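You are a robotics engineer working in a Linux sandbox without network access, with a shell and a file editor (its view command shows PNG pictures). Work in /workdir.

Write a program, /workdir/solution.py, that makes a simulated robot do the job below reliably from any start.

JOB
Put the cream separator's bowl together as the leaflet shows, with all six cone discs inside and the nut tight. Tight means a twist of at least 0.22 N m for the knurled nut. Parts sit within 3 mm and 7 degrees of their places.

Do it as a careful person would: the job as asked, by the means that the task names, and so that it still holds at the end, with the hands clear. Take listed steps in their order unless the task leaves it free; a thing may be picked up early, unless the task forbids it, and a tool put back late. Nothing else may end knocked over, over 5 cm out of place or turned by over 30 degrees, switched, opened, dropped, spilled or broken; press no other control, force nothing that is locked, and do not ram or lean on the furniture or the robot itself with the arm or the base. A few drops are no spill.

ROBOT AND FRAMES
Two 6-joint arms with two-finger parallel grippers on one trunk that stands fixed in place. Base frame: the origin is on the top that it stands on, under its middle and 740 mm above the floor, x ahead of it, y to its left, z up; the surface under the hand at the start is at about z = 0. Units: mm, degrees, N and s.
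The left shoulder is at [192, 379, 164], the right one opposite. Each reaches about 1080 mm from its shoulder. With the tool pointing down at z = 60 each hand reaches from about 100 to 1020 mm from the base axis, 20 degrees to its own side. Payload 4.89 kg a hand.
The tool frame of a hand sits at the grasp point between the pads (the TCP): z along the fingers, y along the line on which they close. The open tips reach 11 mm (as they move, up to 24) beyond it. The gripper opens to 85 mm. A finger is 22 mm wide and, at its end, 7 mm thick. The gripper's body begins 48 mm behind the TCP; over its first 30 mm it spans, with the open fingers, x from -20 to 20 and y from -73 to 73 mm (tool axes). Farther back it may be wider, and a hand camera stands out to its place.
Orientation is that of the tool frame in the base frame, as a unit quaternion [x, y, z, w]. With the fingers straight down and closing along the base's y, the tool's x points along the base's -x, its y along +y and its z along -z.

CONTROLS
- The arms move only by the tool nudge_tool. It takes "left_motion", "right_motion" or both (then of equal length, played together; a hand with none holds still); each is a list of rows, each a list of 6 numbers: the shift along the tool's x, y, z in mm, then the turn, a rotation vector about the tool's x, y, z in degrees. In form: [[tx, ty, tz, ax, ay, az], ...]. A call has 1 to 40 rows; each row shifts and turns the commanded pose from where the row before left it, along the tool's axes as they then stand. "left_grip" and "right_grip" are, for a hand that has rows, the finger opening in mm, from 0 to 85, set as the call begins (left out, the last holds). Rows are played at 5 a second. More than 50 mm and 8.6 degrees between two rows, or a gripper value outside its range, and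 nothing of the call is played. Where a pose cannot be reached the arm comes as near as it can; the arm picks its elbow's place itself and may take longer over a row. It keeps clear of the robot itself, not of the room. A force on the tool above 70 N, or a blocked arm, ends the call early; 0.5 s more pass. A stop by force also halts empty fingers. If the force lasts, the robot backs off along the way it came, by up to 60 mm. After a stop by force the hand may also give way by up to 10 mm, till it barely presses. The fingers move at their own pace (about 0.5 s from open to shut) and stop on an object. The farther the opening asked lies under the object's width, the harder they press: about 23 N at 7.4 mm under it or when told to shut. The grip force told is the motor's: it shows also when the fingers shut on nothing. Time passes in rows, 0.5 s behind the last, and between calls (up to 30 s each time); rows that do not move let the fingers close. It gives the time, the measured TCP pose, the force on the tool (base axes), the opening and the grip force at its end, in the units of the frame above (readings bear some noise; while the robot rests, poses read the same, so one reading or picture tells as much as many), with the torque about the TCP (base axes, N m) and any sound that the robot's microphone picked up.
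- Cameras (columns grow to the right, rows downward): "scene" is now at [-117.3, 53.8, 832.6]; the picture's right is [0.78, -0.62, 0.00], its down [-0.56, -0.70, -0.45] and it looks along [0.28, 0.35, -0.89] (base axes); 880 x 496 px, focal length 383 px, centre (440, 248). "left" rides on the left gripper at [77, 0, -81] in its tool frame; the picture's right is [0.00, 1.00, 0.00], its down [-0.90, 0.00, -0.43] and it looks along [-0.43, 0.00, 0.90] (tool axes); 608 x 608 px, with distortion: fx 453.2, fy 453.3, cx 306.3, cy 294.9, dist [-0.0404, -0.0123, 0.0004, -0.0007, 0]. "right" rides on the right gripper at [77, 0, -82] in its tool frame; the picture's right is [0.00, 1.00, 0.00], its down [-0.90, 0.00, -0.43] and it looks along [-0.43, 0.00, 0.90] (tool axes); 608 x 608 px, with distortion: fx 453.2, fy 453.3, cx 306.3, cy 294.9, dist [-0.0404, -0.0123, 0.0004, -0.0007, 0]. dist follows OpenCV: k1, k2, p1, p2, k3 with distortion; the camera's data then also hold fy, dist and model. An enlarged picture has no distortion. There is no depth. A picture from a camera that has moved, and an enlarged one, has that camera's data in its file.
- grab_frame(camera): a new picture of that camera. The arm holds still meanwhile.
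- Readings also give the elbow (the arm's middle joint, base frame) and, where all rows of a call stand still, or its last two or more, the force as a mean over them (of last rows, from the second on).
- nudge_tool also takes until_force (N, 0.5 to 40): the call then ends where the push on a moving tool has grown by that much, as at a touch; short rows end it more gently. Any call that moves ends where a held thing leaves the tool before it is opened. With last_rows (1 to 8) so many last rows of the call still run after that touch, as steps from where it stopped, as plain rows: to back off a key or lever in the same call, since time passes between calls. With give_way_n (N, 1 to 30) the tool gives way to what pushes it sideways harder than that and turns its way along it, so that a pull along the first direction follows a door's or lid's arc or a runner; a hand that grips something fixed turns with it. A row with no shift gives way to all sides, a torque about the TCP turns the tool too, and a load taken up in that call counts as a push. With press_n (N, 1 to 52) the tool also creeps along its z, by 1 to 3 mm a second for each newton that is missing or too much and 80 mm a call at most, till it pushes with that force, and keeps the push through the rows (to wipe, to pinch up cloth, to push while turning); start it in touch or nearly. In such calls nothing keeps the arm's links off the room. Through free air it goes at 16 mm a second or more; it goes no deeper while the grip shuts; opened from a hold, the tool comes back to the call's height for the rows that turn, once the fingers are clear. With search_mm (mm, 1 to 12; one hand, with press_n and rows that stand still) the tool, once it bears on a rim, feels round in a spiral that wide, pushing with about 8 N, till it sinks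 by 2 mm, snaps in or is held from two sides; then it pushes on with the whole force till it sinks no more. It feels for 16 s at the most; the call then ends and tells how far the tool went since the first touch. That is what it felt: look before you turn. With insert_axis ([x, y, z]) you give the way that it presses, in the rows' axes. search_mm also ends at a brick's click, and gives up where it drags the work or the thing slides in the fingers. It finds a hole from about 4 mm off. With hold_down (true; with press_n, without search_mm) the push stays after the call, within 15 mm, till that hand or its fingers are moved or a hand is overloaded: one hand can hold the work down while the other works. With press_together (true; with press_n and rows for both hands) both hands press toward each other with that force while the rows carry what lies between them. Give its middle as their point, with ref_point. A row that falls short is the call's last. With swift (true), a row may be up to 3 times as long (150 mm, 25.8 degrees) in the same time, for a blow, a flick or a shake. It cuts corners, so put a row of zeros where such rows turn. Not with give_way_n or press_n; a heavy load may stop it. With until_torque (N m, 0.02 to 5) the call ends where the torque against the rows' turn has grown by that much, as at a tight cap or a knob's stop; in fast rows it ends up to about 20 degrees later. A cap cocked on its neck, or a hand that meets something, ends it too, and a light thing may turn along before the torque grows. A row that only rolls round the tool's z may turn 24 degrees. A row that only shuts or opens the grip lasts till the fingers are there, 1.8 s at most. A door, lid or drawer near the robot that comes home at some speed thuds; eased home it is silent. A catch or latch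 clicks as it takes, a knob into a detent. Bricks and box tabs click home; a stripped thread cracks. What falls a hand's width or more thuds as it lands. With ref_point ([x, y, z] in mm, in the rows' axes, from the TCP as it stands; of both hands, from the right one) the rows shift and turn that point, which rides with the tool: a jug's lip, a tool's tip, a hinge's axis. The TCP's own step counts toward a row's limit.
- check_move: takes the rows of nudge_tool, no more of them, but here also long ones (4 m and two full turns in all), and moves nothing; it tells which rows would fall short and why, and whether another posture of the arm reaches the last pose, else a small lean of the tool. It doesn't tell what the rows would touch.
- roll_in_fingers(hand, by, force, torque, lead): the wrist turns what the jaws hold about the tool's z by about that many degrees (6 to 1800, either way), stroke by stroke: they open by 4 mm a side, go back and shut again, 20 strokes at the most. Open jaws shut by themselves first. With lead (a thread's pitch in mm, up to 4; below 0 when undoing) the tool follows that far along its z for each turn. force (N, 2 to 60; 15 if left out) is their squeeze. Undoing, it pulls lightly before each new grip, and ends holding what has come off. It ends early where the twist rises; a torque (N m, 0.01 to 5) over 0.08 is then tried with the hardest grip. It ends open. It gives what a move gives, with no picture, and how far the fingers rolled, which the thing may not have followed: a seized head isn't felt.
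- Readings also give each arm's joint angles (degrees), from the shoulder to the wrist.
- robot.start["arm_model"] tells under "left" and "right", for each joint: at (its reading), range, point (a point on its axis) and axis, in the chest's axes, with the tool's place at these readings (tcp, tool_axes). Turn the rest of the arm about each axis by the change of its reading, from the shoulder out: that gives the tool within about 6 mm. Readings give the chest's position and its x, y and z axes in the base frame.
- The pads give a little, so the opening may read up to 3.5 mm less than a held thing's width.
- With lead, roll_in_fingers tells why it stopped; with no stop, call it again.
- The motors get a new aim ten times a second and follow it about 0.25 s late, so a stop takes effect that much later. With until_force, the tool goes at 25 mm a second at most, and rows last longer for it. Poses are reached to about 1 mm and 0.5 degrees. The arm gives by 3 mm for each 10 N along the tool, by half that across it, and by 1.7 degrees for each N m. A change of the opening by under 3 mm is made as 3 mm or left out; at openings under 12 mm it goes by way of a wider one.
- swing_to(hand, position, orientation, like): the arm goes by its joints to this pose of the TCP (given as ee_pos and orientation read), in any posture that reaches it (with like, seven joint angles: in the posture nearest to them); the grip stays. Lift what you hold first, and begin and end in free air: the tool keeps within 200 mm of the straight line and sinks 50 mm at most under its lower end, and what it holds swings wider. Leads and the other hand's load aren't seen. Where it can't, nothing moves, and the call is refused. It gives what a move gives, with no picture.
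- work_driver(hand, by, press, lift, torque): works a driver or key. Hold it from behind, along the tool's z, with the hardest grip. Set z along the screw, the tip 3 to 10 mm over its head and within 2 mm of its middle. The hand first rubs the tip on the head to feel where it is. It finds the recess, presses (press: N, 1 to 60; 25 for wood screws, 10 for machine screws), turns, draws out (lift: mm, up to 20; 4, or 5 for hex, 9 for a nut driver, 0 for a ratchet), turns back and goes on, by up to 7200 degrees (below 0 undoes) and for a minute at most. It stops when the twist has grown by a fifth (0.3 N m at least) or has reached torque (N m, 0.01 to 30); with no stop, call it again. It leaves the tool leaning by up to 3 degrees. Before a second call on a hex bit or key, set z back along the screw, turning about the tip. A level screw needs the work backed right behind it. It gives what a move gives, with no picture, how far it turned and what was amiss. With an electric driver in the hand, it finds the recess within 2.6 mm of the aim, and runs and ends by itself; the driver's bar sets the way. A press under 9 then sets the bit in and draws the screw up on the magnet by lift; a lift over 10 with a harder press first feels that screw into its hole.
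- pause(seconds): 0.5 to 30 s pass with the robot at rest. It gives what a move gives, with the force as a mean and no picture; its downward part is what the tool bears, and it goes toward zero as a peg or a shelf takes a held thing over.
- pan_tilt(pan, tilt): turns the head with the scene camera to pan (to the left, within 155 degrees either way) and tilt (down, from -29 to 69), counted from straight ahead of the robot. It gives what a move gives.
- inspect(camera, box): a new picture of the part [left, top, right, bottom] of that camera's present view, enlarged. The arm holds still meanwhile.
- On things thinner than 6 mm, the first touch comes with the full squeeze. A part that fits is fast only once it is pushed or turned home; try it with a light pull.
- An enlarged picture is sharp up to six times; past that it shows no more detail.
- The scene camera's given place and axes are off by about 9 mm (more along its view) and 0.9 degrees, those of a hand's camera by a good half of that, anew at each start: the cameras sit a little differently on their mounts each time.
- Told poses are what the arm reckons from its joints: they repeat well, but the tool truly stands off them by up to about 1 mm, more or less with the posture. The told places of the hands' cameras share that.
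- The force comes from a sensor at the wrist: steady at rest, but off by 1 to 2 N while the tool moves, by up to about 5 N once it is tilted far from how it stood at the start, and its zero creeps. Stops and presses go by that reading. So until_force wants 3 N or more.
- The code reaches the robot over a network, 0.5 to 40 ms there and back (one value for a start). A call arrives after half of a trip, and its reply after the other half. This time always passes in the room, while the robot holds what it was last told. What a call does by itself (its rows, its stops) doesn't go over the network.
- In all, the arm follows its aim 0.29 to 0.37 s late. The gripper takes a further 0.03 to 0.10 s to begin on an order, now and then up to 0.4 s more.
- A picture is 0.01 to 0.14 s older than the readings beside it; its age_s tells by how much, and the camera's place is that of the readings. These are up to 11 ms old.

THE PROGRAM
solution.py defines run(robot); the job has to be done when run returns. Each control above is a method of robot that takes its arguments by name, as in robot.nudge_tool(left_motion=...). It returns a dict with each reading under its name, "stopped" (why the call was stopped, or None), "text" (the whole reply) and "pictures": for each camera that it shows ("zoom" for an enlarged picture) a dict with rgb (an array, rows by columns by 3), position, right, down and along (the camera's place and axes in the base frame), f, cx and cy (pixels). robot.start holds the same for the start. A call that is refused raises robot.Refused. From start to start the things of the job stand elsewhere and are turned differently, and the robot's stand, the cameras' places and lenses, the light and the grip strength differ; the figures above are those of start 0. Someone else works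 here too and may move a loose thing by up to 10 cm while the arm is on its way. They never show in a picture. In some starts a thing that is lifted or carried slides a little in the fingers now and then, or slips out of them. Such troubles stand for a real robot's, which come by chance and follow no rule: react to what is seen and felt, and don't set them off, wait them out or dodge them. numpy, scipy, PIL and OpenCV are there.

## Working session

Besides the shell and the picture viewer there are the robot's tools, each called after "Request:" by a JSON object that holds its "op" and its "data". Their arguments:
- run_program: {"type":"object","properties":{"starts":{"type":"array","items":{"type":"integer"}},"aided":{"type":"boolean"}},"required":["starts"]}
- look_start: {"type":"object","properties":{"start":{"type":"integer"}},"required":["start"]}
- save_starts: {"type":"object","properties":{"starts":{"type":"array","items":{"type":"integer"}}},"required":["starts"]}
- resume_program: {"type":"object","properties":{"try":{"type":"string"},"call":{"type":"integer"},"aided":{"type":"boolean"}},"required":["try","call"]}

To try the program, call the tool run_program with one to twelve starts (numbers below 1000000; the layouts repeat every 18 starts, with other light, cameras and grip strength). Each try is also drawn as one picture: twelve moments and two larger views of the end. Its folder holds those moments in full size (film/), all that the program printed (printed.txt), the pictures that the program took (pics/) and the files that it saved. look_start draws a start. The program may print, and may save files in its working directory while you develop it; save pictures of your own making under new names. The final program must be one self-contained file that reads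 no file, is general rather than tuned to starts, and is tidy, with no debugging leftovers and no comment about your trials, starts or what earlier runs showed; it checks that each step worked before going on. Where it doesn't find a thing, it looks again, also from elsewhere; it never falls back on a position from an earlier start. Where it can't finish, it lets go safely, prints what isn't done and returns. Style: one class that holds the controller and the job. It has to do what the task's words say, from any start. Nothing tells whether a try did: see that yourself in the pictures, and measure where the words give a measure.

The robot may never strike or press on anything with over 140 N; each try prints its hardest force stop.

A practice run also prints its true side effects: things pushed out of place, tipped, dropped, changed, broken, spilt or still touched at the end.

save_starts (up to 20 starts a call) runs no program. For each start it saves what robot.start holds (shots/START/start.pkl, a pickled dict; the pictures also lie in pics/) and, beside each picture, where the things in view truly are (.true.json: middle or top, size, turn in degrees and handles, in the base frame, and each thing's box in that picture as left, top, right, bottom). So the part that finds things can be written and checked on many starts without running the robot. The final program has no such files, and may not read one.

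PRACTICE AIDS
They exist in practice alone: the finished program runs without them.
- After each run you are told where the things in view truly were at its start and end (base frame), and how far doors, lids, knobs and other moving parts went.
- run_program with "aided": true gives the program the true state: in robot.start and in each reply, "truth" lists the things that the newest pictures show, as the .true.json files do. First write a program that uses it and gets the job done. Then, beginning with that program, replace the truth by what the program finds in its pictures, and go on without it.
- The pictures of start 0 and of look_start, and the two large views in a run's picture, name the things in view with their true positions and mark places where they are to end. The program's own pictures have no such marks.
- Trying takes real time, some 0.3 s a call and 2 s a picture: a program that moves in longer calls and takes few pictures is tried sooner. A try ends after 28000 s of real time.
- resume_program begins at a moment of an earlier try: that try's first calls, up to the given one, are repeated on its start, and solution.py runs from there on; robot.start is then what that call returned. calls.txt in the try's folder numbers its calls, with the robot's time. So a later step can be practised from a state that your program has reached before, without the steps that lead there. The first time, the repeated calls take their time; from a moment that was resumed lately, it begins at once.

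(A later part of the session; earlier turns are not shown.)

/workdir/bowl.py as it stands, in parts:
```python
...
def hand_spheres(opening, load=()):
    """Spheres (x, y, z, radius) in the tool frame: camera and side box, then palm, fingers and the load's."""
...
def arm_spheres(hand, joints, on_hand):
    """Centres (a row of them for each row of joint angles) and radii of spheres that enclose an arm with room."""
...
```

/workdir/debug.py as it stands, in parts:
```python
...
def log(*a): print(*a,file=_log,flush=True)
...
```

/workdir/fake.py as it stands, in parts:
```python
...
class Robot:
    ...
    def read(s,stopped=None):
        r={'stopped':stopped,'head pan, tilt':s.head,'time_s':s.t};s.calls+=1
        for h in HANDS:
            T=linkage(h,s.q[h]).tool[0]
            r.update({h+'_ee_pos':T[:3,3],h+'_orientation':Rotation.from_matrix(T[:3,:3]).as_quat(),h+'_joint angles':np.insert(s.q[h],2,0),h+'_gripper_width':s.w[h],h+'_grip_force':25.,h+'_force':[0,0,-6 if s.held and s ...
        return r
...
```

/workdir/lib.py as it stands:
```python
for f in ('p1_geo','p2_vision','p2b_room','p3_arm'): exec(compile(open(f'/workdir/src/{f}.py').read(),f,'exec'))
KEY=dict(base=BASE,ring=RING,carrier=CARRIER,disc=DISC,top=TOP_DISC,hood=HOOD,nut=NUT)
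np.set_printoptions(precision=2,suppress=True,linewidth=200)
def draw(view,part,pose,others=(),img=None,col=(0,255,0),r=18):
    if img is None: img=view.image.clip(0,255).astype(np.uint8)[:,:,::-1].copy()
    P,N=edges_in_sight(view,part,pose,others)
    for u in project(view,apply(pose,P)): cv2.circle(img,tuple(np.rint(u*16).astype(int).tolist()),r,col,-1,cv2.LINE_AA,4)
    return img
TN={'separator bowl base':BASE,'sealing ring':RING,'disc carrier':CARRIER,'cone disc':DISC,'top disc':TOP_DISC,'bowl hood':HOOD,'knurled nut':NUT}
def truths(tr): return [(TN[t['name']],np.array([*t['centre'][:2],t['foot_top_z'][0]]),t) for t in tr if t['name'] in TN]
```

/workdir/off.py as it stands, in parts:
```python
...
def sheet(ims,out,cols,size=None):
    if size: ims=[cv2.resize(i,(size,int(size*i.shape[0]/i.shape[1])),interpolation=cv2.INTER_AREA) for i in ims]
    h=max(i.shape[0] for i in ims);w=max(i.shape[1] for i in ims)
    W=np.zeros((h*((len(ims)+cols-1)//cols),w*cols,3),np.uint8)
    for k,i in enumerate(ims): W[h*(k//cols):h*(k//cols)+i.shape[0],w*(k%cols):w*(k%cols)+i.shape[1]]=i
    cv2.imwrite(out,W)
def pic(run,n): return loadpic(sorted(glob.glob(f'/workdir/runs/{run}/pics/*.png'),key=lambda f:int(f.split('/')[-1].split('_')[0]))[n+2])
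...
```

View /tmp/s.png

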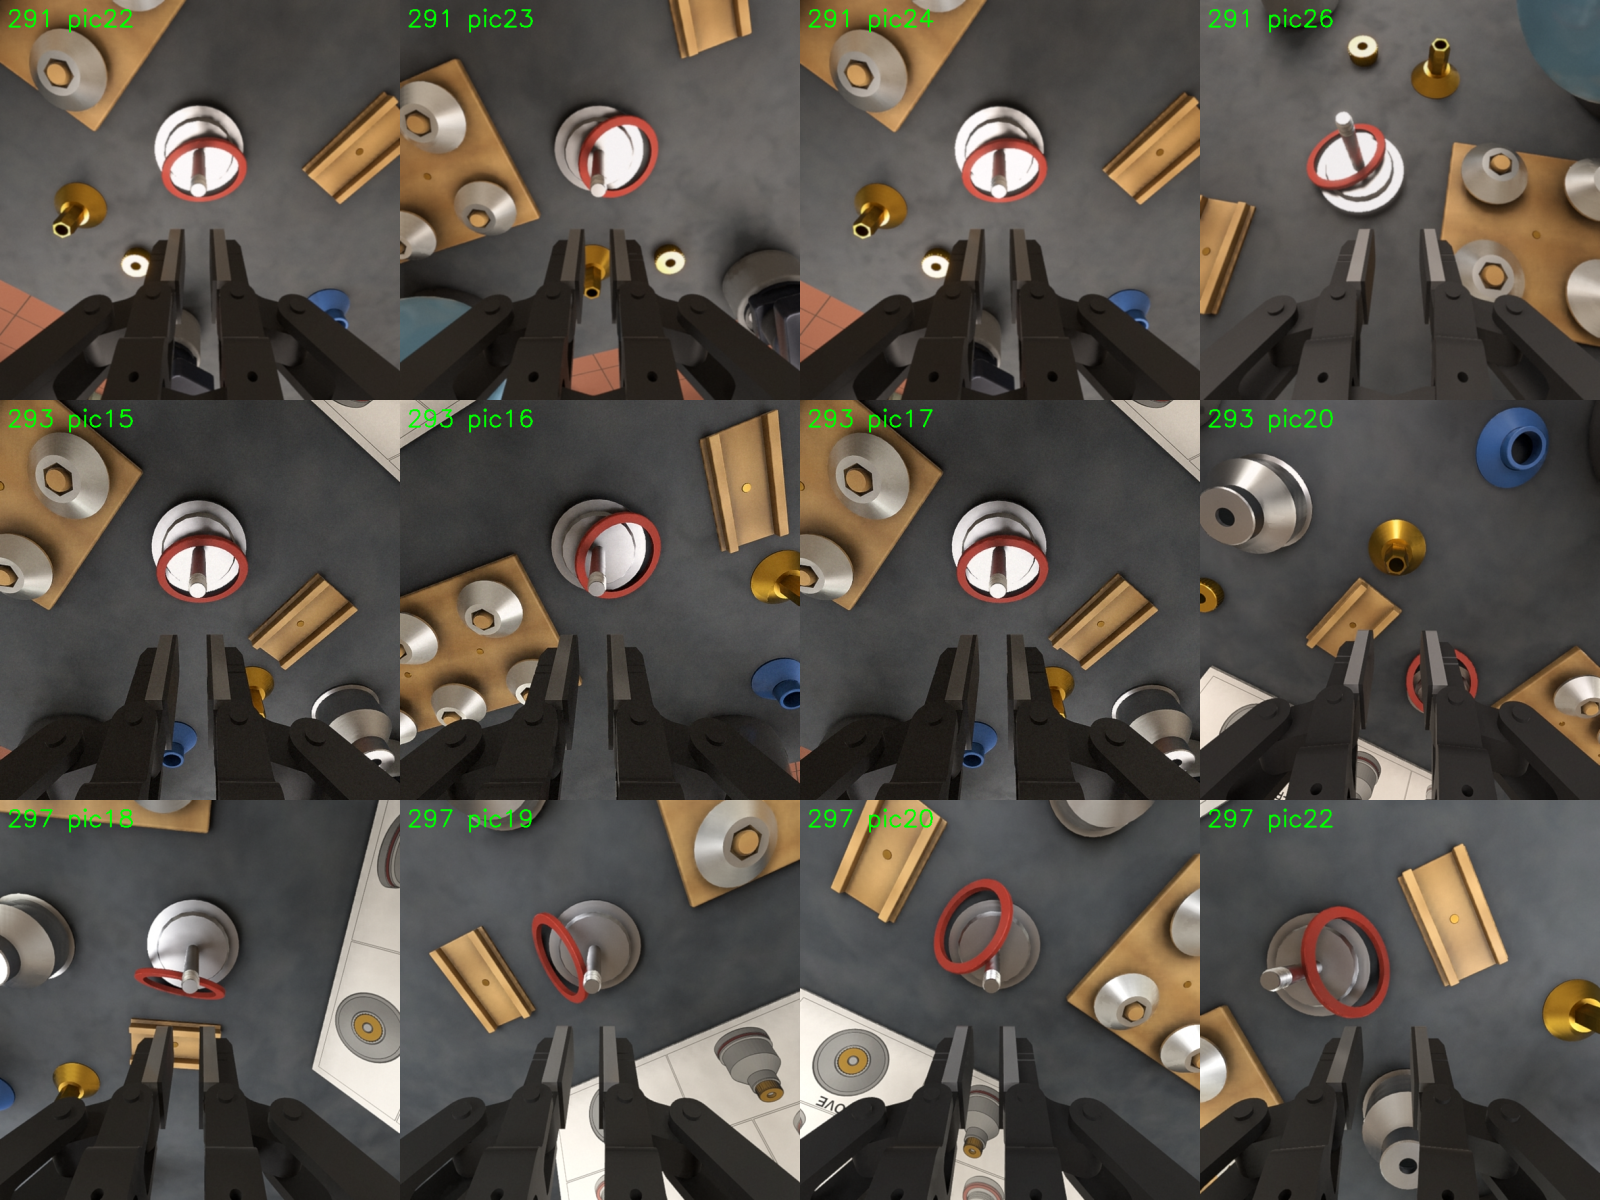

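```bash
cd /workdir && grep -v "^      fit\|^NOTE\|^      any" runs/033_start290/log.txt | awk '/EXP drop disc/{f=1} f' | sed 's/| truth.*//; s/Tz.*w /w /' | grep -v "pic[0-9]" | cut -c1-200 | sed -n '8,75p'
```

```text
  #73 t158.4 (2) r rows2  [109.2, 96.6, 189.4] [ 70.   6. 108. 113.  90.  84.] F [0.7, -0.3, -0.3] w 11.9 0.1  
BOWL base [108.9  95.6   0. ] lean 0.0 yaw 0.0 | err [ 0.9  0.6 -0.5] tilt 0 
PLAN left True [[-27, -31, 136, 106, 90, 0], [22, -21, 101, 79, 90, 0]] 0.0s
  #75 t163.4 (5) l rows15  [315.4, 172.5, 390.5] [ 22. -22. 101.  79.  90.   0.] F [0.2, 0.6, 0.2] w 85.3 0.0  
  #76 t166.0 (3) r rows10  [108.8, 96.3, 189.6] [ 70.   6. 108. 113.  90. 144.] F [0.1, 0.3, 0.0] w 11.9 0.0  
BOWL base [108.5  95.3   0. ] lean 0.0 yaw 0.0 | err [ 0.5  0.3 -0.5] tilt 0 
  #78 t169.4 (4) r rows10  [108.1, 95.3, 189.9] [ 70.   5. 108. 114.  90.  85.] F [0.5, -0.3, 0.0] w 11.9 0.1  
BOWL base [108.6  95.4   0. ] lean 0.0 yaw 0.0 | err [ 0.6  0.4 -0.5] tilt 0 
ONBOWL [('separator', 0.0, 0), ('sealing r', 14.0, 0)]
TROUBLE the disc carrier is not on the spindle 
  #80 t171.7 (2) r rows2  [108.1, 95.3, 189.9] [ 70.   5. 108. 114.  90.  85.] F [0.5, -0.1, -0.4] w 11.9 0.2  
STEP 2 disc carrier call 80
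  #82 pan_tilt {'pan': 60, 'tilt': 52} None
  #84 pan_tilt {'pan': 20, 'tilt': 63} None
  #86 t188.6 (8) l rows21  [312.3, 157.2, 362.5] [  24.  -21.  104.   83.   90. -127.] F [-0.4, 0.2, 0.4] w 85.3 0.0  
  #88 pan_tilt {'pan': -20, 'tilt': 52} None
  #90 pan_tilt {'pan': 60, 'tilt': 52} None
  #92 t206.6 (7) r rows13  [57.2, 62.3, 392.1] [ 74.  -4.  87.  83.  90. 152.] F [0.5, 0.3, -0.4] w 11.9 0.1  
PLAN right False [[74, -4, 87, 83, 90, 152], [68, -6, 107, 101, 90, 76], [77, -13, 104, 91, 90, -55]] 0.2s
  #94 t230.8 (25) r rows32  [20.9, -1.0, 329.5] [ 77. -13. 104.  91.  90. -55.] F [0.7, 0.2, -0.6] w 11.9 0.1  
  #96 pan_tilt {'pan': -20, 'tilt': 52} None
  #98 t243.7 (8) r rows17  [38.8, -144.2, 348.0] [  65.  -35.  114.   79.   90. -155.] F [0.2, 0.2, 0.0] w 11.9 0.1  
  #100 pan_tilt {'pan': 20, 'tilt': 63} None
PLAN left True [[24, -21, 105, 84, 90, -127], [-17, -28, 118, 90, 90, 0]] 0.0s
  #102 t255.2 (9) l rows23  [378.8, 377.1, 294.6] [-17. -28. 118.  90.  90.  -0.] F [-0.3, -0.3, 0.7] w 85.3 0.0  
  #103 t259.2 (5) r rows17  [186.2, 232.4, 346.7] [ 67.  22.  63.  85.  90. -76.] F [0.3, -0.5, -0.2] w 11.9 0.0  
PLAN left True [[-17, -28, 118, 90, 90, -1], [22, -21, 101, 79, 90, 0]] 0.0s
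  #106 t266.3 (3) l rows11  [370.4, 288.6, 335.5] [ -0. -25. 111.  86.  90.  -0.] F [-0.4, 0.1, 0.7] w 85.3 0.1  
TROUBLE the left hand fell short 
  #107 t267.3 (1) r rows2  [186.2, 232.5, 346.6] [ 68.  22.  63.  85.  90. -76.] F [0.2, -0.5, -0.3] w 11.9 0.0  
STEP 2 disc carrier call 107
PLAN left True [[-1, -25, 111, 86, 90, 0], [-17, -28, 118, 90, 90, 0]] 0.0s
  #111 t275.1 (5) l rows6  [379.2, 377.7, 294.1] [-17. -28. 118.  90.  90.   0.] F [-0.2, 0.0, 0.7] w 85.3 0.1  
  #112 t277.5 (3) r rows9  [225.8, 159.3, 374.3] [  61.   13.   71.   84.   90. -117.] F [0.2, 0.3, -0.5] w 11.9 0.1  
  #115 pan_tilt {'pan': -20, 'tilt': 52} None
  #117 t292.6 (7) r rows15  [39.1, -143.7, 348.5] [ 65. -35. 113.  79.  90. -77.] F [0.5, 0.2, 0.2] w 11.9 0.1  
  #119 pan_tilt {'pan': 60, 'tilt': 52} None
  #121 pan_tilt {'pan': 20, 'tilt': 63} None
PLAN left True [[-17, -28, 118, 90, 90, 0], [22, -21, 101, 79, 90, 0]] 0.0s
  #123 t305.9 (6) l rows11  [315.1, 172.3, 389.6] [ 22. -22. 101.  80.  90.   0.] F [-0.1, -0.2, 0.6] w 85.3 0.0  
  #124 t309.3 (4) r rows14  [30.5, 173.6, 319.2] [80. 12. 81. 92. 90. 22.] F [0.1, -0.4, -0.2] w 11.9 0.0  
PLAN left True [[22, -22, 101, 80, 90, 0], [-17, -28, 118, 90, 90, 0]] 0.0s
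  #128 t322.1 (6) l rows11  [378.9, 340.6, 312.6] [-10. -27. 115.  88.  90.   0.] F [-0.4, -0.2, 0.3] w 85.3 0.1  
TROUBLE the left hand fell short 
  #129 t323.1 (1) r rows2  [30.6, 173.3, 319.2] [80. 12. 81. 92. 90. 22.] F [0.3, -0.7, -0.2] w 11.9 0.0  
STEP 2 disc carrier call 129
  #131 pan_tilt {'pan': -20, 'tilt': 52} None
PLAN right True [[80, 12, 81, 92, 90, 22], [63, 14, 73, 88, 90, -92]] 0.0s
  #133 t333.6 (8) r rows19  [207.6, 172.2, 350.7] [ 63.  14.  73.  88.  90. -92.] F [-0.4, 0.1, -0.5] w 11.9 0.0  
  #136 pan_tilt {'pan': 20, 'tilt': 63} None
  #139 t346.9 (5) r rows10  [21.8, -1.3, 329.8] [ 77. -13. 104.  91.  90. -23.] F [0.5, -0.1, -0.4] w 11.9 0.0  
  #141 pan_tilt {'pan': 60, 'tilt': 52} None
  #143 t356.4 (6) r rows11  [277.8, 161.2, 310.8] [  57.   16.   77.   93.   90. -114.] F [0.5, -0.5, 0.1] w 11.9 0.0  
  #145 pan_tilt {'pan': -20, 'tilt': 52} None
PLAN right True [[57, 16, 77, 93, 90, -114], [64, -12, 30, 18, 90, 0]] 0.0s
  #147 t369.0 (9) r rows23  [-1.2, -241.5, 710.6] [ 64. -12.  30.  18.  90.   0.] F [0.4, 0.0, -0.5] w 11.9 0.0  
TROUBLE no clear way for the right hand 
  #148 t370.2 (2) r rows2  [-1.2, -241.6, 710.6] [ 64. -12.  30.  18.  90.   0.] F [0.2, 0.2, -0.5] w 11.9 0.1  
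STEP 2 disc carrier call 148
  #149 pan_tilt {'pan': 20, 'tilt': 63} None
  #153 pan_tilt {'pan': -20, 'tilt': 52} None
  #155 t385.4 (8) r rows16  [169.6, 148.6, 351.6] [ 66.  10.  79.  88.  90. -85.] F [0.3, -0.3, -0.5] w 11.9 0.2  
  #156 t386.2 (1) r rows1  [171.2, 149.3, 351.7] [ 66.  10.  79.  88.  90. -84.] F [0.0, -0.1, -0.2] w 11.9 0.0  
  #158 pan_tilt {'pan': 20, 'tilt': 63} None
  #160 t398.3 (7) r rows25  [22.6, -117.8, 368.4] [ 71. -30. 108.  79.  90.  23.] F [0.1, 0.2, -0.5] w 11.9 0.0  
  #162 pan_tilt {'pan': 60, 'tilt': 52} None
  #164 t408.1 (4) r rows7  [151.2, -6.8, 327.9] [ 59. -12. 103.  91.  90.  -5.] F [-0.3, -0.4, -0.5] w 11.9 0.1  
  #166 t416.1 (8) r rows22  [37.4, -107.6, 281.4] [  69.  -30.  121.   92.   90. -116.] F [0.6, 0.2, -0.3] w 11.9 0.1  
```

```bash
cd /workdir && grep -v "^      fit\|^PLAN" runs/033_start294/log.txt | awk '/EXP drop top/{f=1} f' | grep -v "^  #" | sed 's/| truth.*//' | cut -c1-200 | head -14; echo; grep "LOCATE\|solve\|MOUNT\|TROUBLE" runs/033_start294/log.txt | head -12 | cut -c1-130; for s in 292 295 296; do echo == $s; grep -v "^      fit\|^PLAN\|^NOTE\|^      any\|^BOWL\|^ONB" runs/033_start$s/log.txt | awk '/STEP 11/{f=1} f' | grep -v "^  #\|^STEP\|^TAKE" | sed 's/| truth.*//; s/ yaw [-0-9.]*//' | cut -c1-130 | head -44; done
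```

```text
EXP drop top disc 18.393185763913706
TROUBLE the top disc slipped out of the fingers 
STEP 9 top disc call 243
BOWL base [271.6 295.8   0. ] lean 0.0 yaw -1.1 | err [-0.4 -0.2 -0.5] tilt 0 
BOWL base [271.2 296.    0. ] lean 0.0 yaw -1.1 | err [-0.8 -0.  -0.5] tilt 0 
BOWL base [271.6 295.7   0. ] lean 0.0 yaw -1.1 | err [-0.4 -0.3 -0.5] tilt 0 
ONBOWL [('separator', 0.0, 0), ('cone disc', 29.0, 0), ('cone disc', 33.0, 0), ('cone disc', 45.0, 0), ('cone disc', 26.0, 0), ('cone disc', 37.0, 0), ('cone disc', 41.0, 0), ('disc carr', 24.0, 0), (
TROUBLE the top disc is not on the spindle 
STEP 9 top disc call 250
      any top disc [ 78.7 297.7  20.8] lean 118 score 0.58
NOTE base(272,296,0)2.00 hood(186,17,0)2.00 nut(6,178,0)1.00 top(65,292,28)0.58 missing []
TROUBLE neither hand can get at the top disc 
STEP 9 top disc call 252
      any top disc [ 78.6 297.5  20.7] lean 118 score 0.84

LOCATE base [307.7 251.9  -0. ] lean 0.0 yaw -0.0 | err [-3.3  6.9 -0.5] tilt 0 
LOCATE base [314.  252.9   0. ] lean 0.0 yaw -0.0 | err [ 3.   7.9 -0.5] tilt 0 
LOCATE base [315.4 252.1   0. ] lean 0.0 yaw -0.0 | err [ 4.4  7.1 -0.5] tilt 0 
LOCATE base [304.2 250.2  -0. ] lean 0.0 yaw -0.0 | err [-6.8  5.2 -0.5] tilt 0 
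LOCATE base [278.3 283.5   0. ] lean 0.0 yaw -0.0 | err [-0.7 -2.5 -0.5] tilt 0 
LOCATE base [268.9 288.6   0. ] lean 0.0 yaw 0.0 | err [-3.1 -7.4 -0.5] tilt 0 
LOCATE base [268.6 289.6   0. ] lean 0.0 yaw 0.0 | err [-3.4 -6.4 -0.5] tilt 0 
   solve err 15.76 [286.4 261.3  -0. ]
   solve err 15.60 [286.6 261.3  -0. ]
TROUBLE the views of the base do not agree | truth [('separator', [272.0, 296.0, 52.0], 0), ('cone disc', [345.0, 382.0, 36.0], 0)
LOCATE base [269.  289.1   0. ] lean 0.0 yaw 0.0 | err [-3.  -6.9 -0.5] tilt 0 
LOCATE base [268.6 288.9   0. ] lean 0.0 yaw 0.0 | err [-3.4 -7.1 -0.5] tilt 0 
== 292
LOCATE nut [297.5 205.2   0. ] lean 0.0 | err [ 0.5  0.2 -0.5] tilt 0 
TROUBLE EXPERIMENT nut believed flipped 
PUTDOWN right nut tilt 180
LOAD moved [-0.3  1.2 -1.5] [ 0.2 -0.1 -0. ] nut [299.  220.5 142. ] lean 179.5 | err [0.  0.5 1.5] tilt 0 
STUDY nut [299.7 219.   14.6] lean 164.2 | err [ 1.7 -0.5 -0.7] tilt 0 
PUTDOWN right nut tilt -135
LOAD moved [ 1.3  0.1 -2.3] [  3.8 -15.1  -0.5] nut [295.4 212.  148.7] lean 120.0 | err [-0.8 -1.1  1.9] tilt 60 
STUDY nut [300.8 219.8  12.6] lean 166.0 | err [ 1.9 -1.7 -2.6] tilt 0 
PUTDOWN right nut tilt -135
LOAD moved [-2.9  0.4 -0.5] [ 5.  -6.9  0.2] nut [295.  212.3 143.8] lean 111.7 | err [-0.1  1.6 -0. ] tilt 67 
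STUDY nut [288.1 226.1  14.5] lean 91.2 | err [ 0.3  0.2 -1.6] tilt 90 
PUTDOWN right nut tilt -75
LOAD moved [ 3.5 -0.9  0.9] [-0.8 -2.2 -0. ] nut [298.  219.1 136. ] lean 42.6 | err [0.7 0.9 0.5] tilt 138 
STUDY nut [297.9 219.3   0.9] lean 1.1 | err [-0.  -0.6  0.4] tilt 180 
LOCATE nut [298.1 220.1   0. ] lean 0.0 | err [ 0.1  0.1 -0.5] tilt 180 
LOAD moved [-0.4 -0.1  1.1] [-0.2 -0.3 -0. ] nut [166.6 -39.3 127.3] lean 0.4 | err [-0.3 -0.3  0.8] tilt 180 
TROUBLE the nut slid over the thread, as it does when it is upside down 
PUTDOWN right nut tilt 180
LOAD moved [-0.2  0.3 -1.3] [-0.4 -0.4 -0. ] nut [200.1 -99.5 141.9] lean 179.6 | err [0.  0.6 1.4] tilt 180 
STUDY nut [ 200.  -101.4   15.3] no truth
PUTDOWN right nut tilt -135
LOAD moved [-1.1  0.9 -1.3] [-0.5  0.9  0. ] nut [ 191.9 -101.1  144.7] lean 90.8 | err [-1.7  0.4  0.6] tilt 91 
STUDY nut [195.7 -95.2  16.8] lean 82.0 | err [2.  0.2 1.8] tilt 90 
PUTDOWN right nut tilt 90
LOAD moved [ 0.7  0.4 -2.3] [-1.6  7.6 -0. ] nut [195.9 -99.  132.5] lean 37.8 | err [-0.5 -0.1  0.4] tilt 38 
STUDY nut [192.  -98.7  17.7] lean 92.1 | err [-0.   0.6  1.4] tilt 90 
PUTDOWN right nut tilt -75
LOAD moved [ 1.1 -0.4  0.7] [-1.  -1.  -0.1] nut [ 197.5 -100.4  133.9] lean 28.6 | err [-0.   0.3  0.5] tilt 28 
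STUDY nut [ 196.4 -100.7    0.1] lean 1.4 | err [ 0.6  0.3 -0.4] tilt 0 
LOCATE nut [ 196.8 -100.8    0. ] lean 0.0 | err [ 0.8  0.2 -0.5] tilt 0 
LOAD moved [0.4 0.1 1.1] [-0.2  0.2  0. ] nut [173.7 -54.2 126.9] lean 0.3 | err [-0.3 -0.2  1.4] tilt 0 
SEAT True want 100.6 nut [221.  -17.9 102.3] lean 1.3 | err [0.2 0.1 1.8] tilt 0 
SEAT False want 91.0 nut [223.5 -16.1  94.1] lean 0.8 | err [ 0.6 -0.2  3.6] tilt 0 
TROUBLE the nut does not lie in its seat 
SEAT True want 91.0 nut [223.8 -14.7  91.8] lean 0.0 | err [0.8 1.3 1.3] tilt 0 
SEAT True want 91.0 nut [225.1 -14.4  91.4] lean 0.0 | err [ 0.1 -0.4  0.9] tilt 0 
== 295
LOCATE nut [20.7 87.9  0. ] lean 0.0 | err [ 0.7 -0.1 -0.5] tilt 0 
PUTDOWN right nut tilt -25
LOAD moved [ 0.3 -0.4 -0.2] [-0.  -0.5 -0. ] nut [ 60.1 120.1 126.1] lean 0.6 | err [ 0.  -0.9 -0.4] tilt 1 
LOCATE nut [ 60.4 121.9   0. ] lean 0.0 | err [ 0.4  0.9 -0.5] tilt 0 
EXP drop nut 17.747045449579367
TROUBLE the nut slipped out of the fingers 
SEAT False want 91.0 nut [290.  247.  111.4] lean 9.1 | err [  12.  -171.7  110.8] tilt 180 
TROUBLE the nut does not lie in its seat 
TROUBLE the nut is no longer where it was seen 
STUDY nut [279.5 418.3  -0.6] lean 3.1 | err [ 0.8  0.1 -1.1] tilt 180 
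LOCATE nut [279.9 418.    0. ] lean 0.0 | err [ 0.9 -0.  -0.5] tilt 180 
LOAD moved [-0.1  0.8 -0.4] [-0.   0.1  0. ] nut [224.5 256.1 126. ] lean 0.1 | err [ 0.5  0.1 -0.5] tilt 180 
TROUBLE the nut slid over the thread, as it does when it is upside down 
PUTDOWN right nut tilt -180
LOAD moved [ 0.2  0.1 -0.4] [-0.1  0.6 -0. ] nut [339.8 180.6 140.9] lean 179.4 | err [ 0.7 -0.3 -0.6] tilt 180 
LOAD moved [ 0.  -0.  -0.1] [-0.  -0.2  0. ] nut [140.2 179.6 140.4] lean 179.8 | err [ 1.2  0.6 -0.1] tilt 180 
STUDY nut [138.9 180.1  15.8] lean 162.4 | err [0.9 1.1 0.6] tilt 180 
PUTDOWN left nut tilt -135
LOAD moved [ 0.2 -0.5  4.2] [-5.  -3.8 -0.1] nut [136.8 179.8 145.3] lean 108.7 | err [ 3.7  1.6 -0.1] tilt 121 
LOAD moved [-0.2 -0.1  0.1] [1.  3.7 0.1] nut [148.3 159.4 146.1] lean 100.7 | err [-4.   0.1  0.7] tilt 117 
STUDY nut [123.2 162.8  -4. ] no truth
LOCATE nut [128.3 163.3   0. ] no truth
LOAD moved [ 0.8  0.5 -0.5] [-0. -0. -0.] nut [232.7 227.5 125.8] lean 0.2 | err [-0.3  0.5 -0.7] tilt 180 
TROUBLE the nut slid over the thread, as it does when it is upside down 
PUTDOWN right nut tilt 180
LOAD moved [ 0.   0.3 -0.8] [-0.  0. -0.] nut [140.1 180.4 141.3] lean 179.7 | err [ 0.1 -0.6 -0.2] tilt 180 
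STUDY nut [139.8 179.7  12.3] no truth
PUTDOWN left nut tilt 135
STUDY nut [130.7 172.4  -0.5] lean 1.9 | err [ 0.9 -0.4 -1.1] tilt 180 
LOCATE nut [130.8 172.7   0. ] lean 0.0 | err [ 0.8 -0.3 -0.5] tilt 180 
LOAD moved [ 1.   0.7 -0.3] [ 2.4 -1.8  0.1] nut [240.5 214.6 126. ] lean 2.8 | err [-0.4 -0.1 -0.5] tilt 180 
TROUBLE the nut slid over the thread, as it does when it is upside down 
PUTDOWN right nut tilt -177
LOAD moved [-0.2 -0.  -0.5] [-1.9 -0.9 -0. ] nut [340.6 180.5 141.4] lean 178.1 | err [ 0.5  0.3 -0.1] tilt 178 
STUDY nut [339.5 181.1  15.6] no truth
PUTDOWN left nut tilt -135
LOAD moved [-0.4 -0.2 -0.8] [0.3 0.9 0. ] nut [338.6 172.2 146.2] lean 104.1 | err [-0.1 -0.6  0.4] tilt 105 
STUDY nut [339.4 172.2  15.9] lean 89.8 | err [-0.2 -0.5 -0.1] tilt 90 
PUTDOWN right nut tilt -75
LOAD moved [-0.9  1.1  0.8] [-0.7 -0.6  0. ] nut [335.6 179.9 137. ] lean 45.8 | err [ 1.9 -0.1 -0.8] tilt 45 
TROUBLE the nut met something on its way down 
PUTDOWN right nut tilt -76
LOAD moved [-0.3  0.1  0. ] [-0.3  0.1 -0. ] nut [276.6  16.1 138.5] lean 45.4 | err [ 1.3  0.7 -1.2] tilt 45 
STUDY nut [274.2  10.8   1. ] lean 3.9 | err [0.  0.2 0.5] tilt 0 
== 296
LOCATE nut [277.9 245.8   0. ] lean 0.0 | err [-0.1 -0.2 -0.5] tilt 0 
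EXP drop nut 10.855296254297677
TROUBLE the nut slipped out of the fingers 
SEAT False want 91.0 nut [344.5 197.   96.5] lean 4.6 | err [ 55.4 -56.6  95.9] tilt 0 
TROUBLE the nut does not lie in its seat 
LOCATE nut [289.  253.6   0. ] lean 0.0 | err [ 0.   0.6 -0.5] tilt 0 
LOCATE nut [289.2 252.9   0. ] lean 0.0 | err [ 0.2 -0.1 -0.5] tilt 0 
LOAD moved [-1.4 -0.6 -1. ] [ 0.3  2.2 -0.1] nut [326.  254.8 124.8] lean 2.3 | err [-0.   0.1  0.3] tilt 2 
SEAT True want 100.8 nut [340.2 200.  100.4] lean 0.0 | err [ 0.2 -1.  -0.1] tilt 0 
SEAT True want 91.0 nut [340.9 199.   91.2] lean 0.0 | err [-0.1 -0.   0.7] tilt 0 
```

```bash
cd /workdir && grep -h "fell short" -B1 runs/033_start290/log.txt | grep "#" | cut -c150-420 | head -3; grep -n "^#\?106\b\|^106" runs/033_start290/calls.txt | cut -c1-200; python3 - <<'E'
import off,cv2,re
ims=[]
for s,key,pat,sl in ((294,'EXP drop top',r'pic(\d+) \(\d+\) scene',slice(0,2)),(290,'EXP drop disc',r'pic(\d+) \(\d+\) (?:left|right|scene)',slice(3,7))):
    run=f'033_start{s}';L=open(f'runs/{run}/log.txt').read().split(key)[1]
    for n in [int(x) for x in re.findall(pat,L)][sl]:
        try: im=off.pic(run,n)['rgb'][:,:,::-1].copy()
        except Exception: continue
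        cv2.putText(im,f'{s} pic{n}',(10,50),0,1.5,(0,255,0),2);ims.append(im)
off.sheet(ims,'/tmp/s.png',3,520)
E
```

```text
106:106 266.3 s nudge_tool
```

View /tmp/s.png

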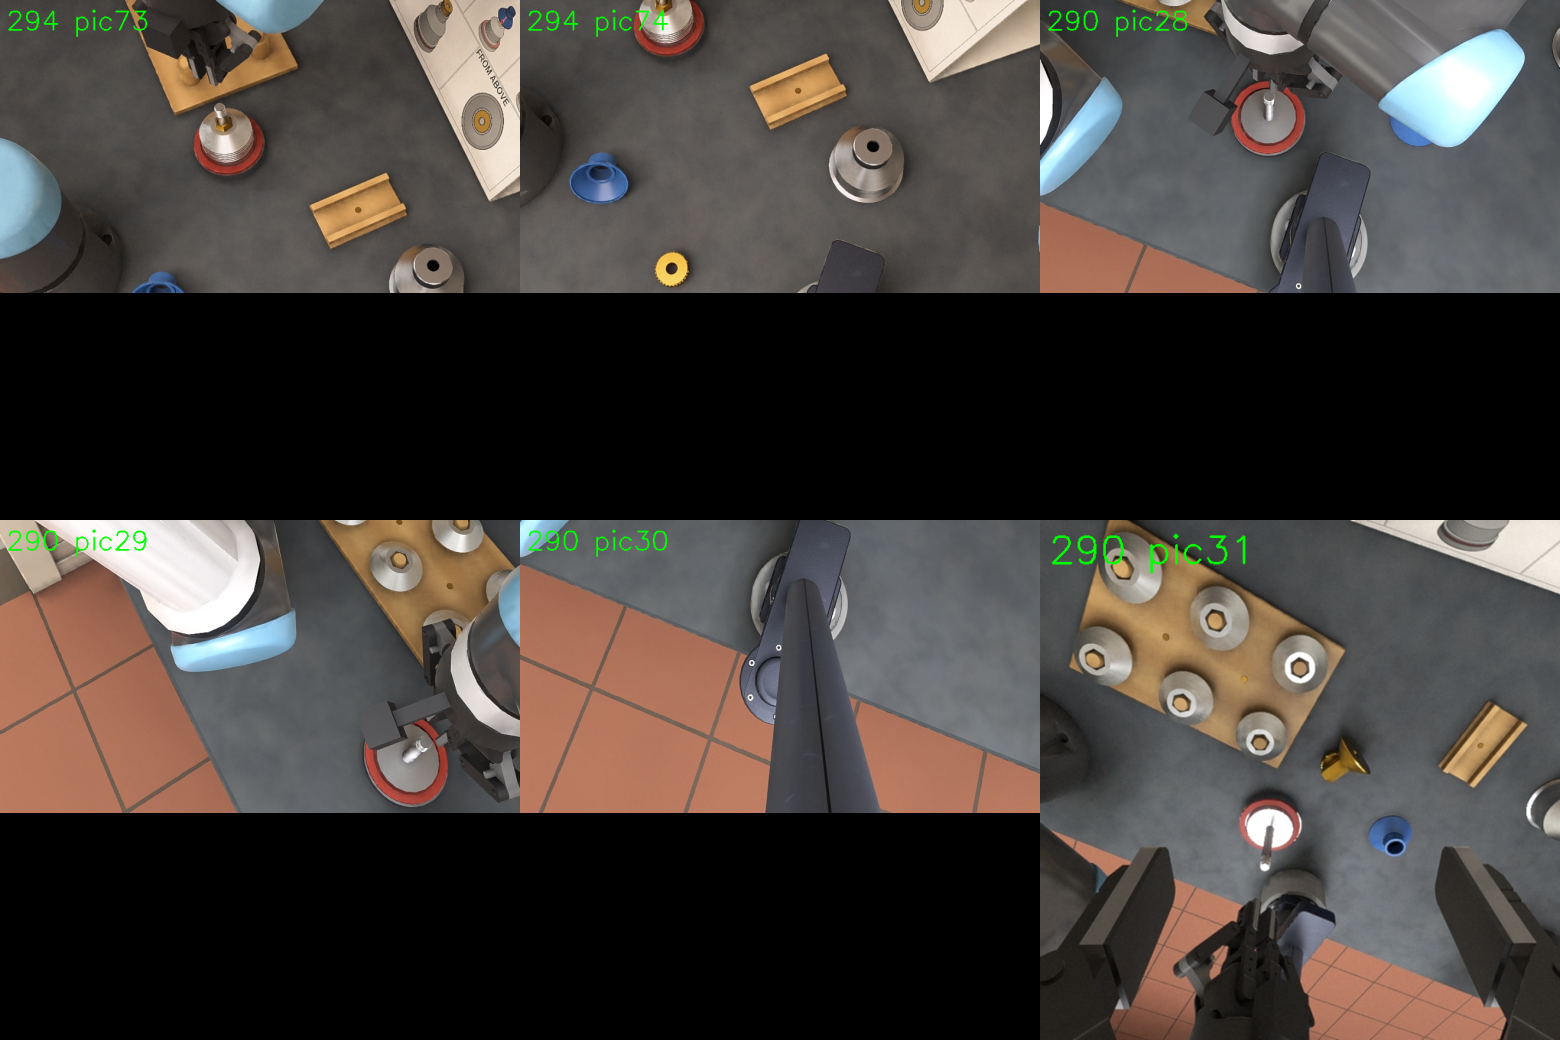

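```bash
cd /workdir && cat > t_fs.py <<'E'
from lib import *
import re
def gap(ql,qr,wl=85,wr=12):
    a,ra=arm_spheres('left',np.array(ql,float),hand_spheres(wl));b,rb=arm_spheres('right',np.array(qr,float),hand_spheres(wr))
    D=cdist(a[0],b[0])-ra[:,None]-rb;i,j=np.unravel_index(D.argmin(),D.shape);return round(D.min()),int(i),int(j)
for qr in ([67,22,63,85,90,-76],[80,12,81,92,90,22],[65,-35,113,79,90,-77]):
    print(qr,[gap(q,qr) for q in np.linspace([-17,-28,118,90,90,0],[22,-21,101,79,90,0],6)])
E
python3 t_fs.py; grep -B1 "fell short" runs/033_start290/log.txt | grep "#" | cut -c1-330; grep -h -B1 "fell short" runs/0[23]*/log.txt | grep -c "#"; grep -l "fell short" runs/0[23]*/log.txt; grep -A12 "#280 " runs/033_start290/log.txt | cut -c1-150 | head -8;  grep -B6 "#283 " runs/033_start290/log.txt | grep " r rows" | cut -c1-150
```

```text
[67, 22, 63, 85, 90, -76] [(30, 29, 35), (9, 29, 32), (-19, 29, 32), (-46, 29, 32), (-66, 29, 33), (-78, 29, 33)]
[80, 12, 81, 92, 90, 22] [(-17, 7, 52), (-3, 7, 52), (13, 7, 52), (31, 6, 52), (45, 6, 52), (61, 6, 52)]
[65, -35, 113, 79, 90, -77] [(257, 12, 35), (285, 12, 32), (312, 12, 32), (336, 7, 40), (324, 29, 32), (293, 47, 47)]
  #106 t266.3 (3) l rows11  [370.4, 288.6, 335.5] [ -0. -25. 111.  86.  90.  -0.] F [-0.4, 0.1, 0.7] Tz 0.0 w 85.3 0.1  
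  #128 t322.1 (6) l rows11  [378.9, 340.6, 312.6] [-10. -27. 115.  88.  90.   0.] F [-0.4, -0.2, 0.3] Tz -0.02 w 85.3 0.1  
  #283 t786.8 (5) l rows10  [350.8, 224.4, 363.0] [ 12. -23. 106.  83.  90.   0.] F [0.4, -0.7, 0.2] Tz -0.01 w 85.3 0.1  
  #330 t930.1 (8) l rows23  [91.5, -246.9, 383.2] [76. 23. 56. 80. 90. -0.] F [1.0, -0.2, 0.5] Tz -0.02 w 85.3 0.1  
  #357 t1017.3 (9) l rows28  [48.2, -296.9, 341.7] [ 80.  30.  52.  82.  90. -19.] F [0.4, -0.2, 0.1] Tz -0.03 w 85.3 0.0  
7
runs/029_start236/log.txt
runs/033_start290/log.txt
runs/033_start291/log.txt
  #280 pic131 (1) scene [368, 183, 634, 333]
NOTE base(109,95,0)2.00 top(169,-68,0)1.00 nut(227,63,0)1.00 cone(225,262,27)1.00 cone(225,165,27)1.00 cone(321,261,27)1.00 cone(225,357,27)1.00 cone(
  #281 t781.5 (5) r rows10  [207.1, 173.3, 350.7] [64. 14. 73. 88. 90. 10.] F [-0.1, -0.6, -0.6] Tz 0.0 w 11.9 0.2  
  #282 pic132 (1) right 
NOTE base(109,95,0)2.00 top(169,-68,0)1.00 nut(227,63,0)1.00 cone(225,262,27)1.00 cone(225,165,27)1.00 cone(321,261,27)1.00 cone(225,357,27)1.00 cone(
PLAN left True [[-13, -26, 116, 90, 90, 0], [22, -21, 101, 79, 90, 0]] 0.0s
  #283 t786.8 (5) l rows10  [350.8, 224.4, 363.0] [ 12. -23. 106.  83.  90.   0.] F [0.4, -0.7, 0.2] Tz -0.01 w 85.3 0.1  
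TROUBLE the left hand fell short | truth [('separator', [108.0, 95.0, 52.0], 0), ('cone disc', [224.0, 164.0, 36.0], 0), ('cone disc', [224.0, 260.0, 
  #281 t781.5 (5) r rows10  [207.1, 173.3, 350.7] [64. 14. 73. 88. 90. 10.] F [-0.1, -0.6, -0.6] Tz 0.0 w 11.9 0.2  
```

```bash
cd /workdir && grep -v "^      fit\|^NOTE\|^      any" runs/033_start291/log.txt | awk '/#8[2-9] /{f=1} f' | sed 's/| truth.*//; s/Tz.*w /w /' | grep -v "pic[0-9]" | cut -c1-175 | head -42
```

```text
  #82 t181.1 (10) l rows39  [311.0, 60.7, 150.3] [41. 24. 90. 68. 97. 27.] F [-1.2, -0.5, 0.2] w 22.4 0.0  
LOCATE sealing ring [225.9 120.3  17. ] lean 24.0 yaw 1.0 | err [-0.7  0.5  0.2] tilt 24 
  #84 t184.2 (4) l rows6  [244.7, 139.8, 96.5] [ 39.  16. 112.  81.  98.  26.] F [-0.9, -1.0, 0.7] w 22.4 0.3  
  #85 t186.6 (3) l rows1 {'until_force': 5} [244.8, 139.4, 53.9] [ 39.  20. 114.  87.  98.  26.] F [-0.5, -1.4, 4.4] w 22.4 0.3  
  #86 t187.8 (3) l rows2  [244.8, 139.4, 53.9] [ 39.  20. 114.  87.  98.  26.] F [-1.1, -0.5, 0.3] w 0.0 32.1  
TROUBLE the fingers shut on 0 mm, not on the sealing ring 
  #87 t189.1 (2) l rows2  [244.8, 139.4, 53.9] [ 39.  20. 114.  87.  98.  26.] F [-0.9, -0.2, 0.5] w 12.1 0.0  
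  #88 t190.5 (2) l rows4  [244.6, 139.7, 189.9] [ 39.   9. 104.  67.  98.  26.] F [-1.6, -0.3, 0.0] w 12.1 0.1  
STEP 1 sealing ring call 88
TAKE right sealing ring [225.9 120.3  17. ]
PLAN left True [[39, 9, 104, 67, 98, 26], [80, -12, 30, 18, 90, 0]] 0.0s
  #89 t195.7 (6) l rows19  [-49.0, 266.4, 710.4] [ 80. -12.  30.  18.  90.  -0.] F [0.2, 0.2, -0.5] w 12.1 0.1  
  #90 t200.3 (6) r rows20  [224.2, 120.4, 190.2] [ 59.  12. 101. 112.  90. -65.] F [1.1, -0.7, -1.0] w 22.0 0.1  
  #92 t206.4 (7) r rows10  [209.2, 138.9, 190.0] [  62.   13.   98.  112.   90. -122.] F [1.3, -0.8, -0.3] w 22.0 0.1  
STUDY sealing ring [210.3 139.4  16.5] lean 23.8 yaw -7.2 | err [ 0.8  0.5 -0.2] tilt 24 
  #94 t219.3 (14) r rows40  [302.6, 51.7, 150.2] [ 25.   8. 124. 122.  39.  46.] F [2.0, -2.9, 1.5] w 22.0 0.3  
  #95 t220.7 (3) r rows4  [233.5, 153.9, 94.9] [ 41.  23. 123. 154.  39.  70.] F [2.4, -2.6, 1.9] w 22.0 0.5  
  #96 t223.1 (3) r rows1 {'until_force': 5} [233.7, 153.9, 53.1] [ 41.  29. 124. 161.  39.  70.] F [1.2, -2.6, 4.3] w 22.0 0.0  
  #97 t224.3 (2) r rows2  [233.6, 153.9, 51.9] [ 41.  29. 124. 161.  39.  70.] F [2.9, -2.4, 1.6] w 0.0 35.6  
TROUBLE the fingers shut on 0 mm, not on the sealing ring 
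  #98 t225.5 (1) r rows2  [233.6, 153.9, 51.9] [ 41.  29. 124. 161.  39.  70.] F [2.5, -2.3, 1.8] w 12.1 0.1  
  #99 t227.0 (2) r rows4  [234.1, 153.6, 189.9] [ 41.  12. 119. 139.  39.  70.] F [1.9, -2.2, 1.4] w 12.1 0.1  
STEP 1 sealing ring call 99
TAKE left sealing ring [210.3 139.4  16.5]
PLAN right True [[41, 12, 119, 139, 39, 70], [80, -30, 90, 60, 90, 0], [96, -30, 90, 60, 90, 0]] 0.3s
  #100 t233.1 (7) r rows23  [-97.1, -208.0, 485.9] [ 96. -30.  90.  60.  90.   0.] F [0.8, -0.4, -0.4] w 12.1 0.0  
  #101 t238.7 (7) l rows25  [210.2, 139.3, 189.8] [  37.  -26.  133.  107.   90. -133.] F [0.1, 0.8, -0.5] w 22.0 0.0  
  #103 t244.8 (7) l rows10  [209.0, 158.2, 189.6] [ 34. -30. 135. 105.  90. -76.] F [0.0, 0.2, -0.2] w 22.0 0.1  
STUDY sealing ring [209.1 158.8  17.8] lean 25.1 yaw -0.4 | err [0.1 0.7 0.1] tilt 25 
  #105 t256.4 (13) l rows31  [214.0, 189.8, 127.4] [ 11. -20. 138.  93.  75.  63.] F [-0.5, -0.6, 0.4] w 31 (left hand): the force on the tool passed its limit at 70 N (the re
TROUBLE the left hand was stopped in row 31 (left hand): the force on the tool passed its limit at 70 N (the readings are from after the stop); the commanded pose is now the m
  #106 t257.6 (2) l rows3  [213.5, 190.1, 190.0] [ 11. -25. 130.  81.  75.  63.] F [-0.7, -0.8, -0.8] w 22.0 0.1  ['stops so far: 1, the hardest at 70 N']
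STEP 1 sealing ring call 106
TAKE right sealing ring [209.1 158.8  17.8]
PLAN right False [[96, -30, 90, 60, 90, 0], [80, -30, 90, 60, 90, -11], [63, 16, 95, 111, 90, -153]] 0.2s
PLAN left True [[11, -25, 130, 81, 75, 63], [112, -30, 90, 60, 90, 0]] 0.0s
  #107 t264.3 (8) l rows26  [-147.8, 260.5, 487.0] [112. -30.  90.  60.  90.  -0.] F [-0.1, -0.4, -0.3] w 22.0 0.0  ['stops so far: 1, the hardest at 70 N']
  #108 t265.1 (1) l rows1  [-149.7, 259.7, 485.7] [112. -30.  90.  60.  90.   0.] F [0.3, 0.2, -0.6] w 22.0 0.0  ['stops so far: 1, the hardest at 70 N']
  #109 t272.6 (8) r rows34  [210.0, 157.4, 190.2] [  62.   16.   95.  111.   90. -154.] F [1.0, -1.7, 0.3] w 22.0 0.1  ['stops so far: 1, the hardest at 70 N']
  #111 t282.2 (10) r rows29  [208.4, 156.6, 190.8] [ 63.  16.  95. 111.  90.  27.] F [0.6, -1.4, -0.1] w 22.0 0.0  ['stops so far: 1, the hardest at 70 N']
STUDY sealing ring [208.  157.8  16.6] lean 25.2 yaw 0.5 | err [-0.1 -0.3 -1.1] tilt 25 
  #113 t289.6 (8) r rows11  [186.3, 179.2, 105.2] [59. 32. 83. 92. 74. -1.] F [7.2, 5.3, 19.1] w 30.8 23.7  ['stops so far: 1, the hardest at 70 N']
```

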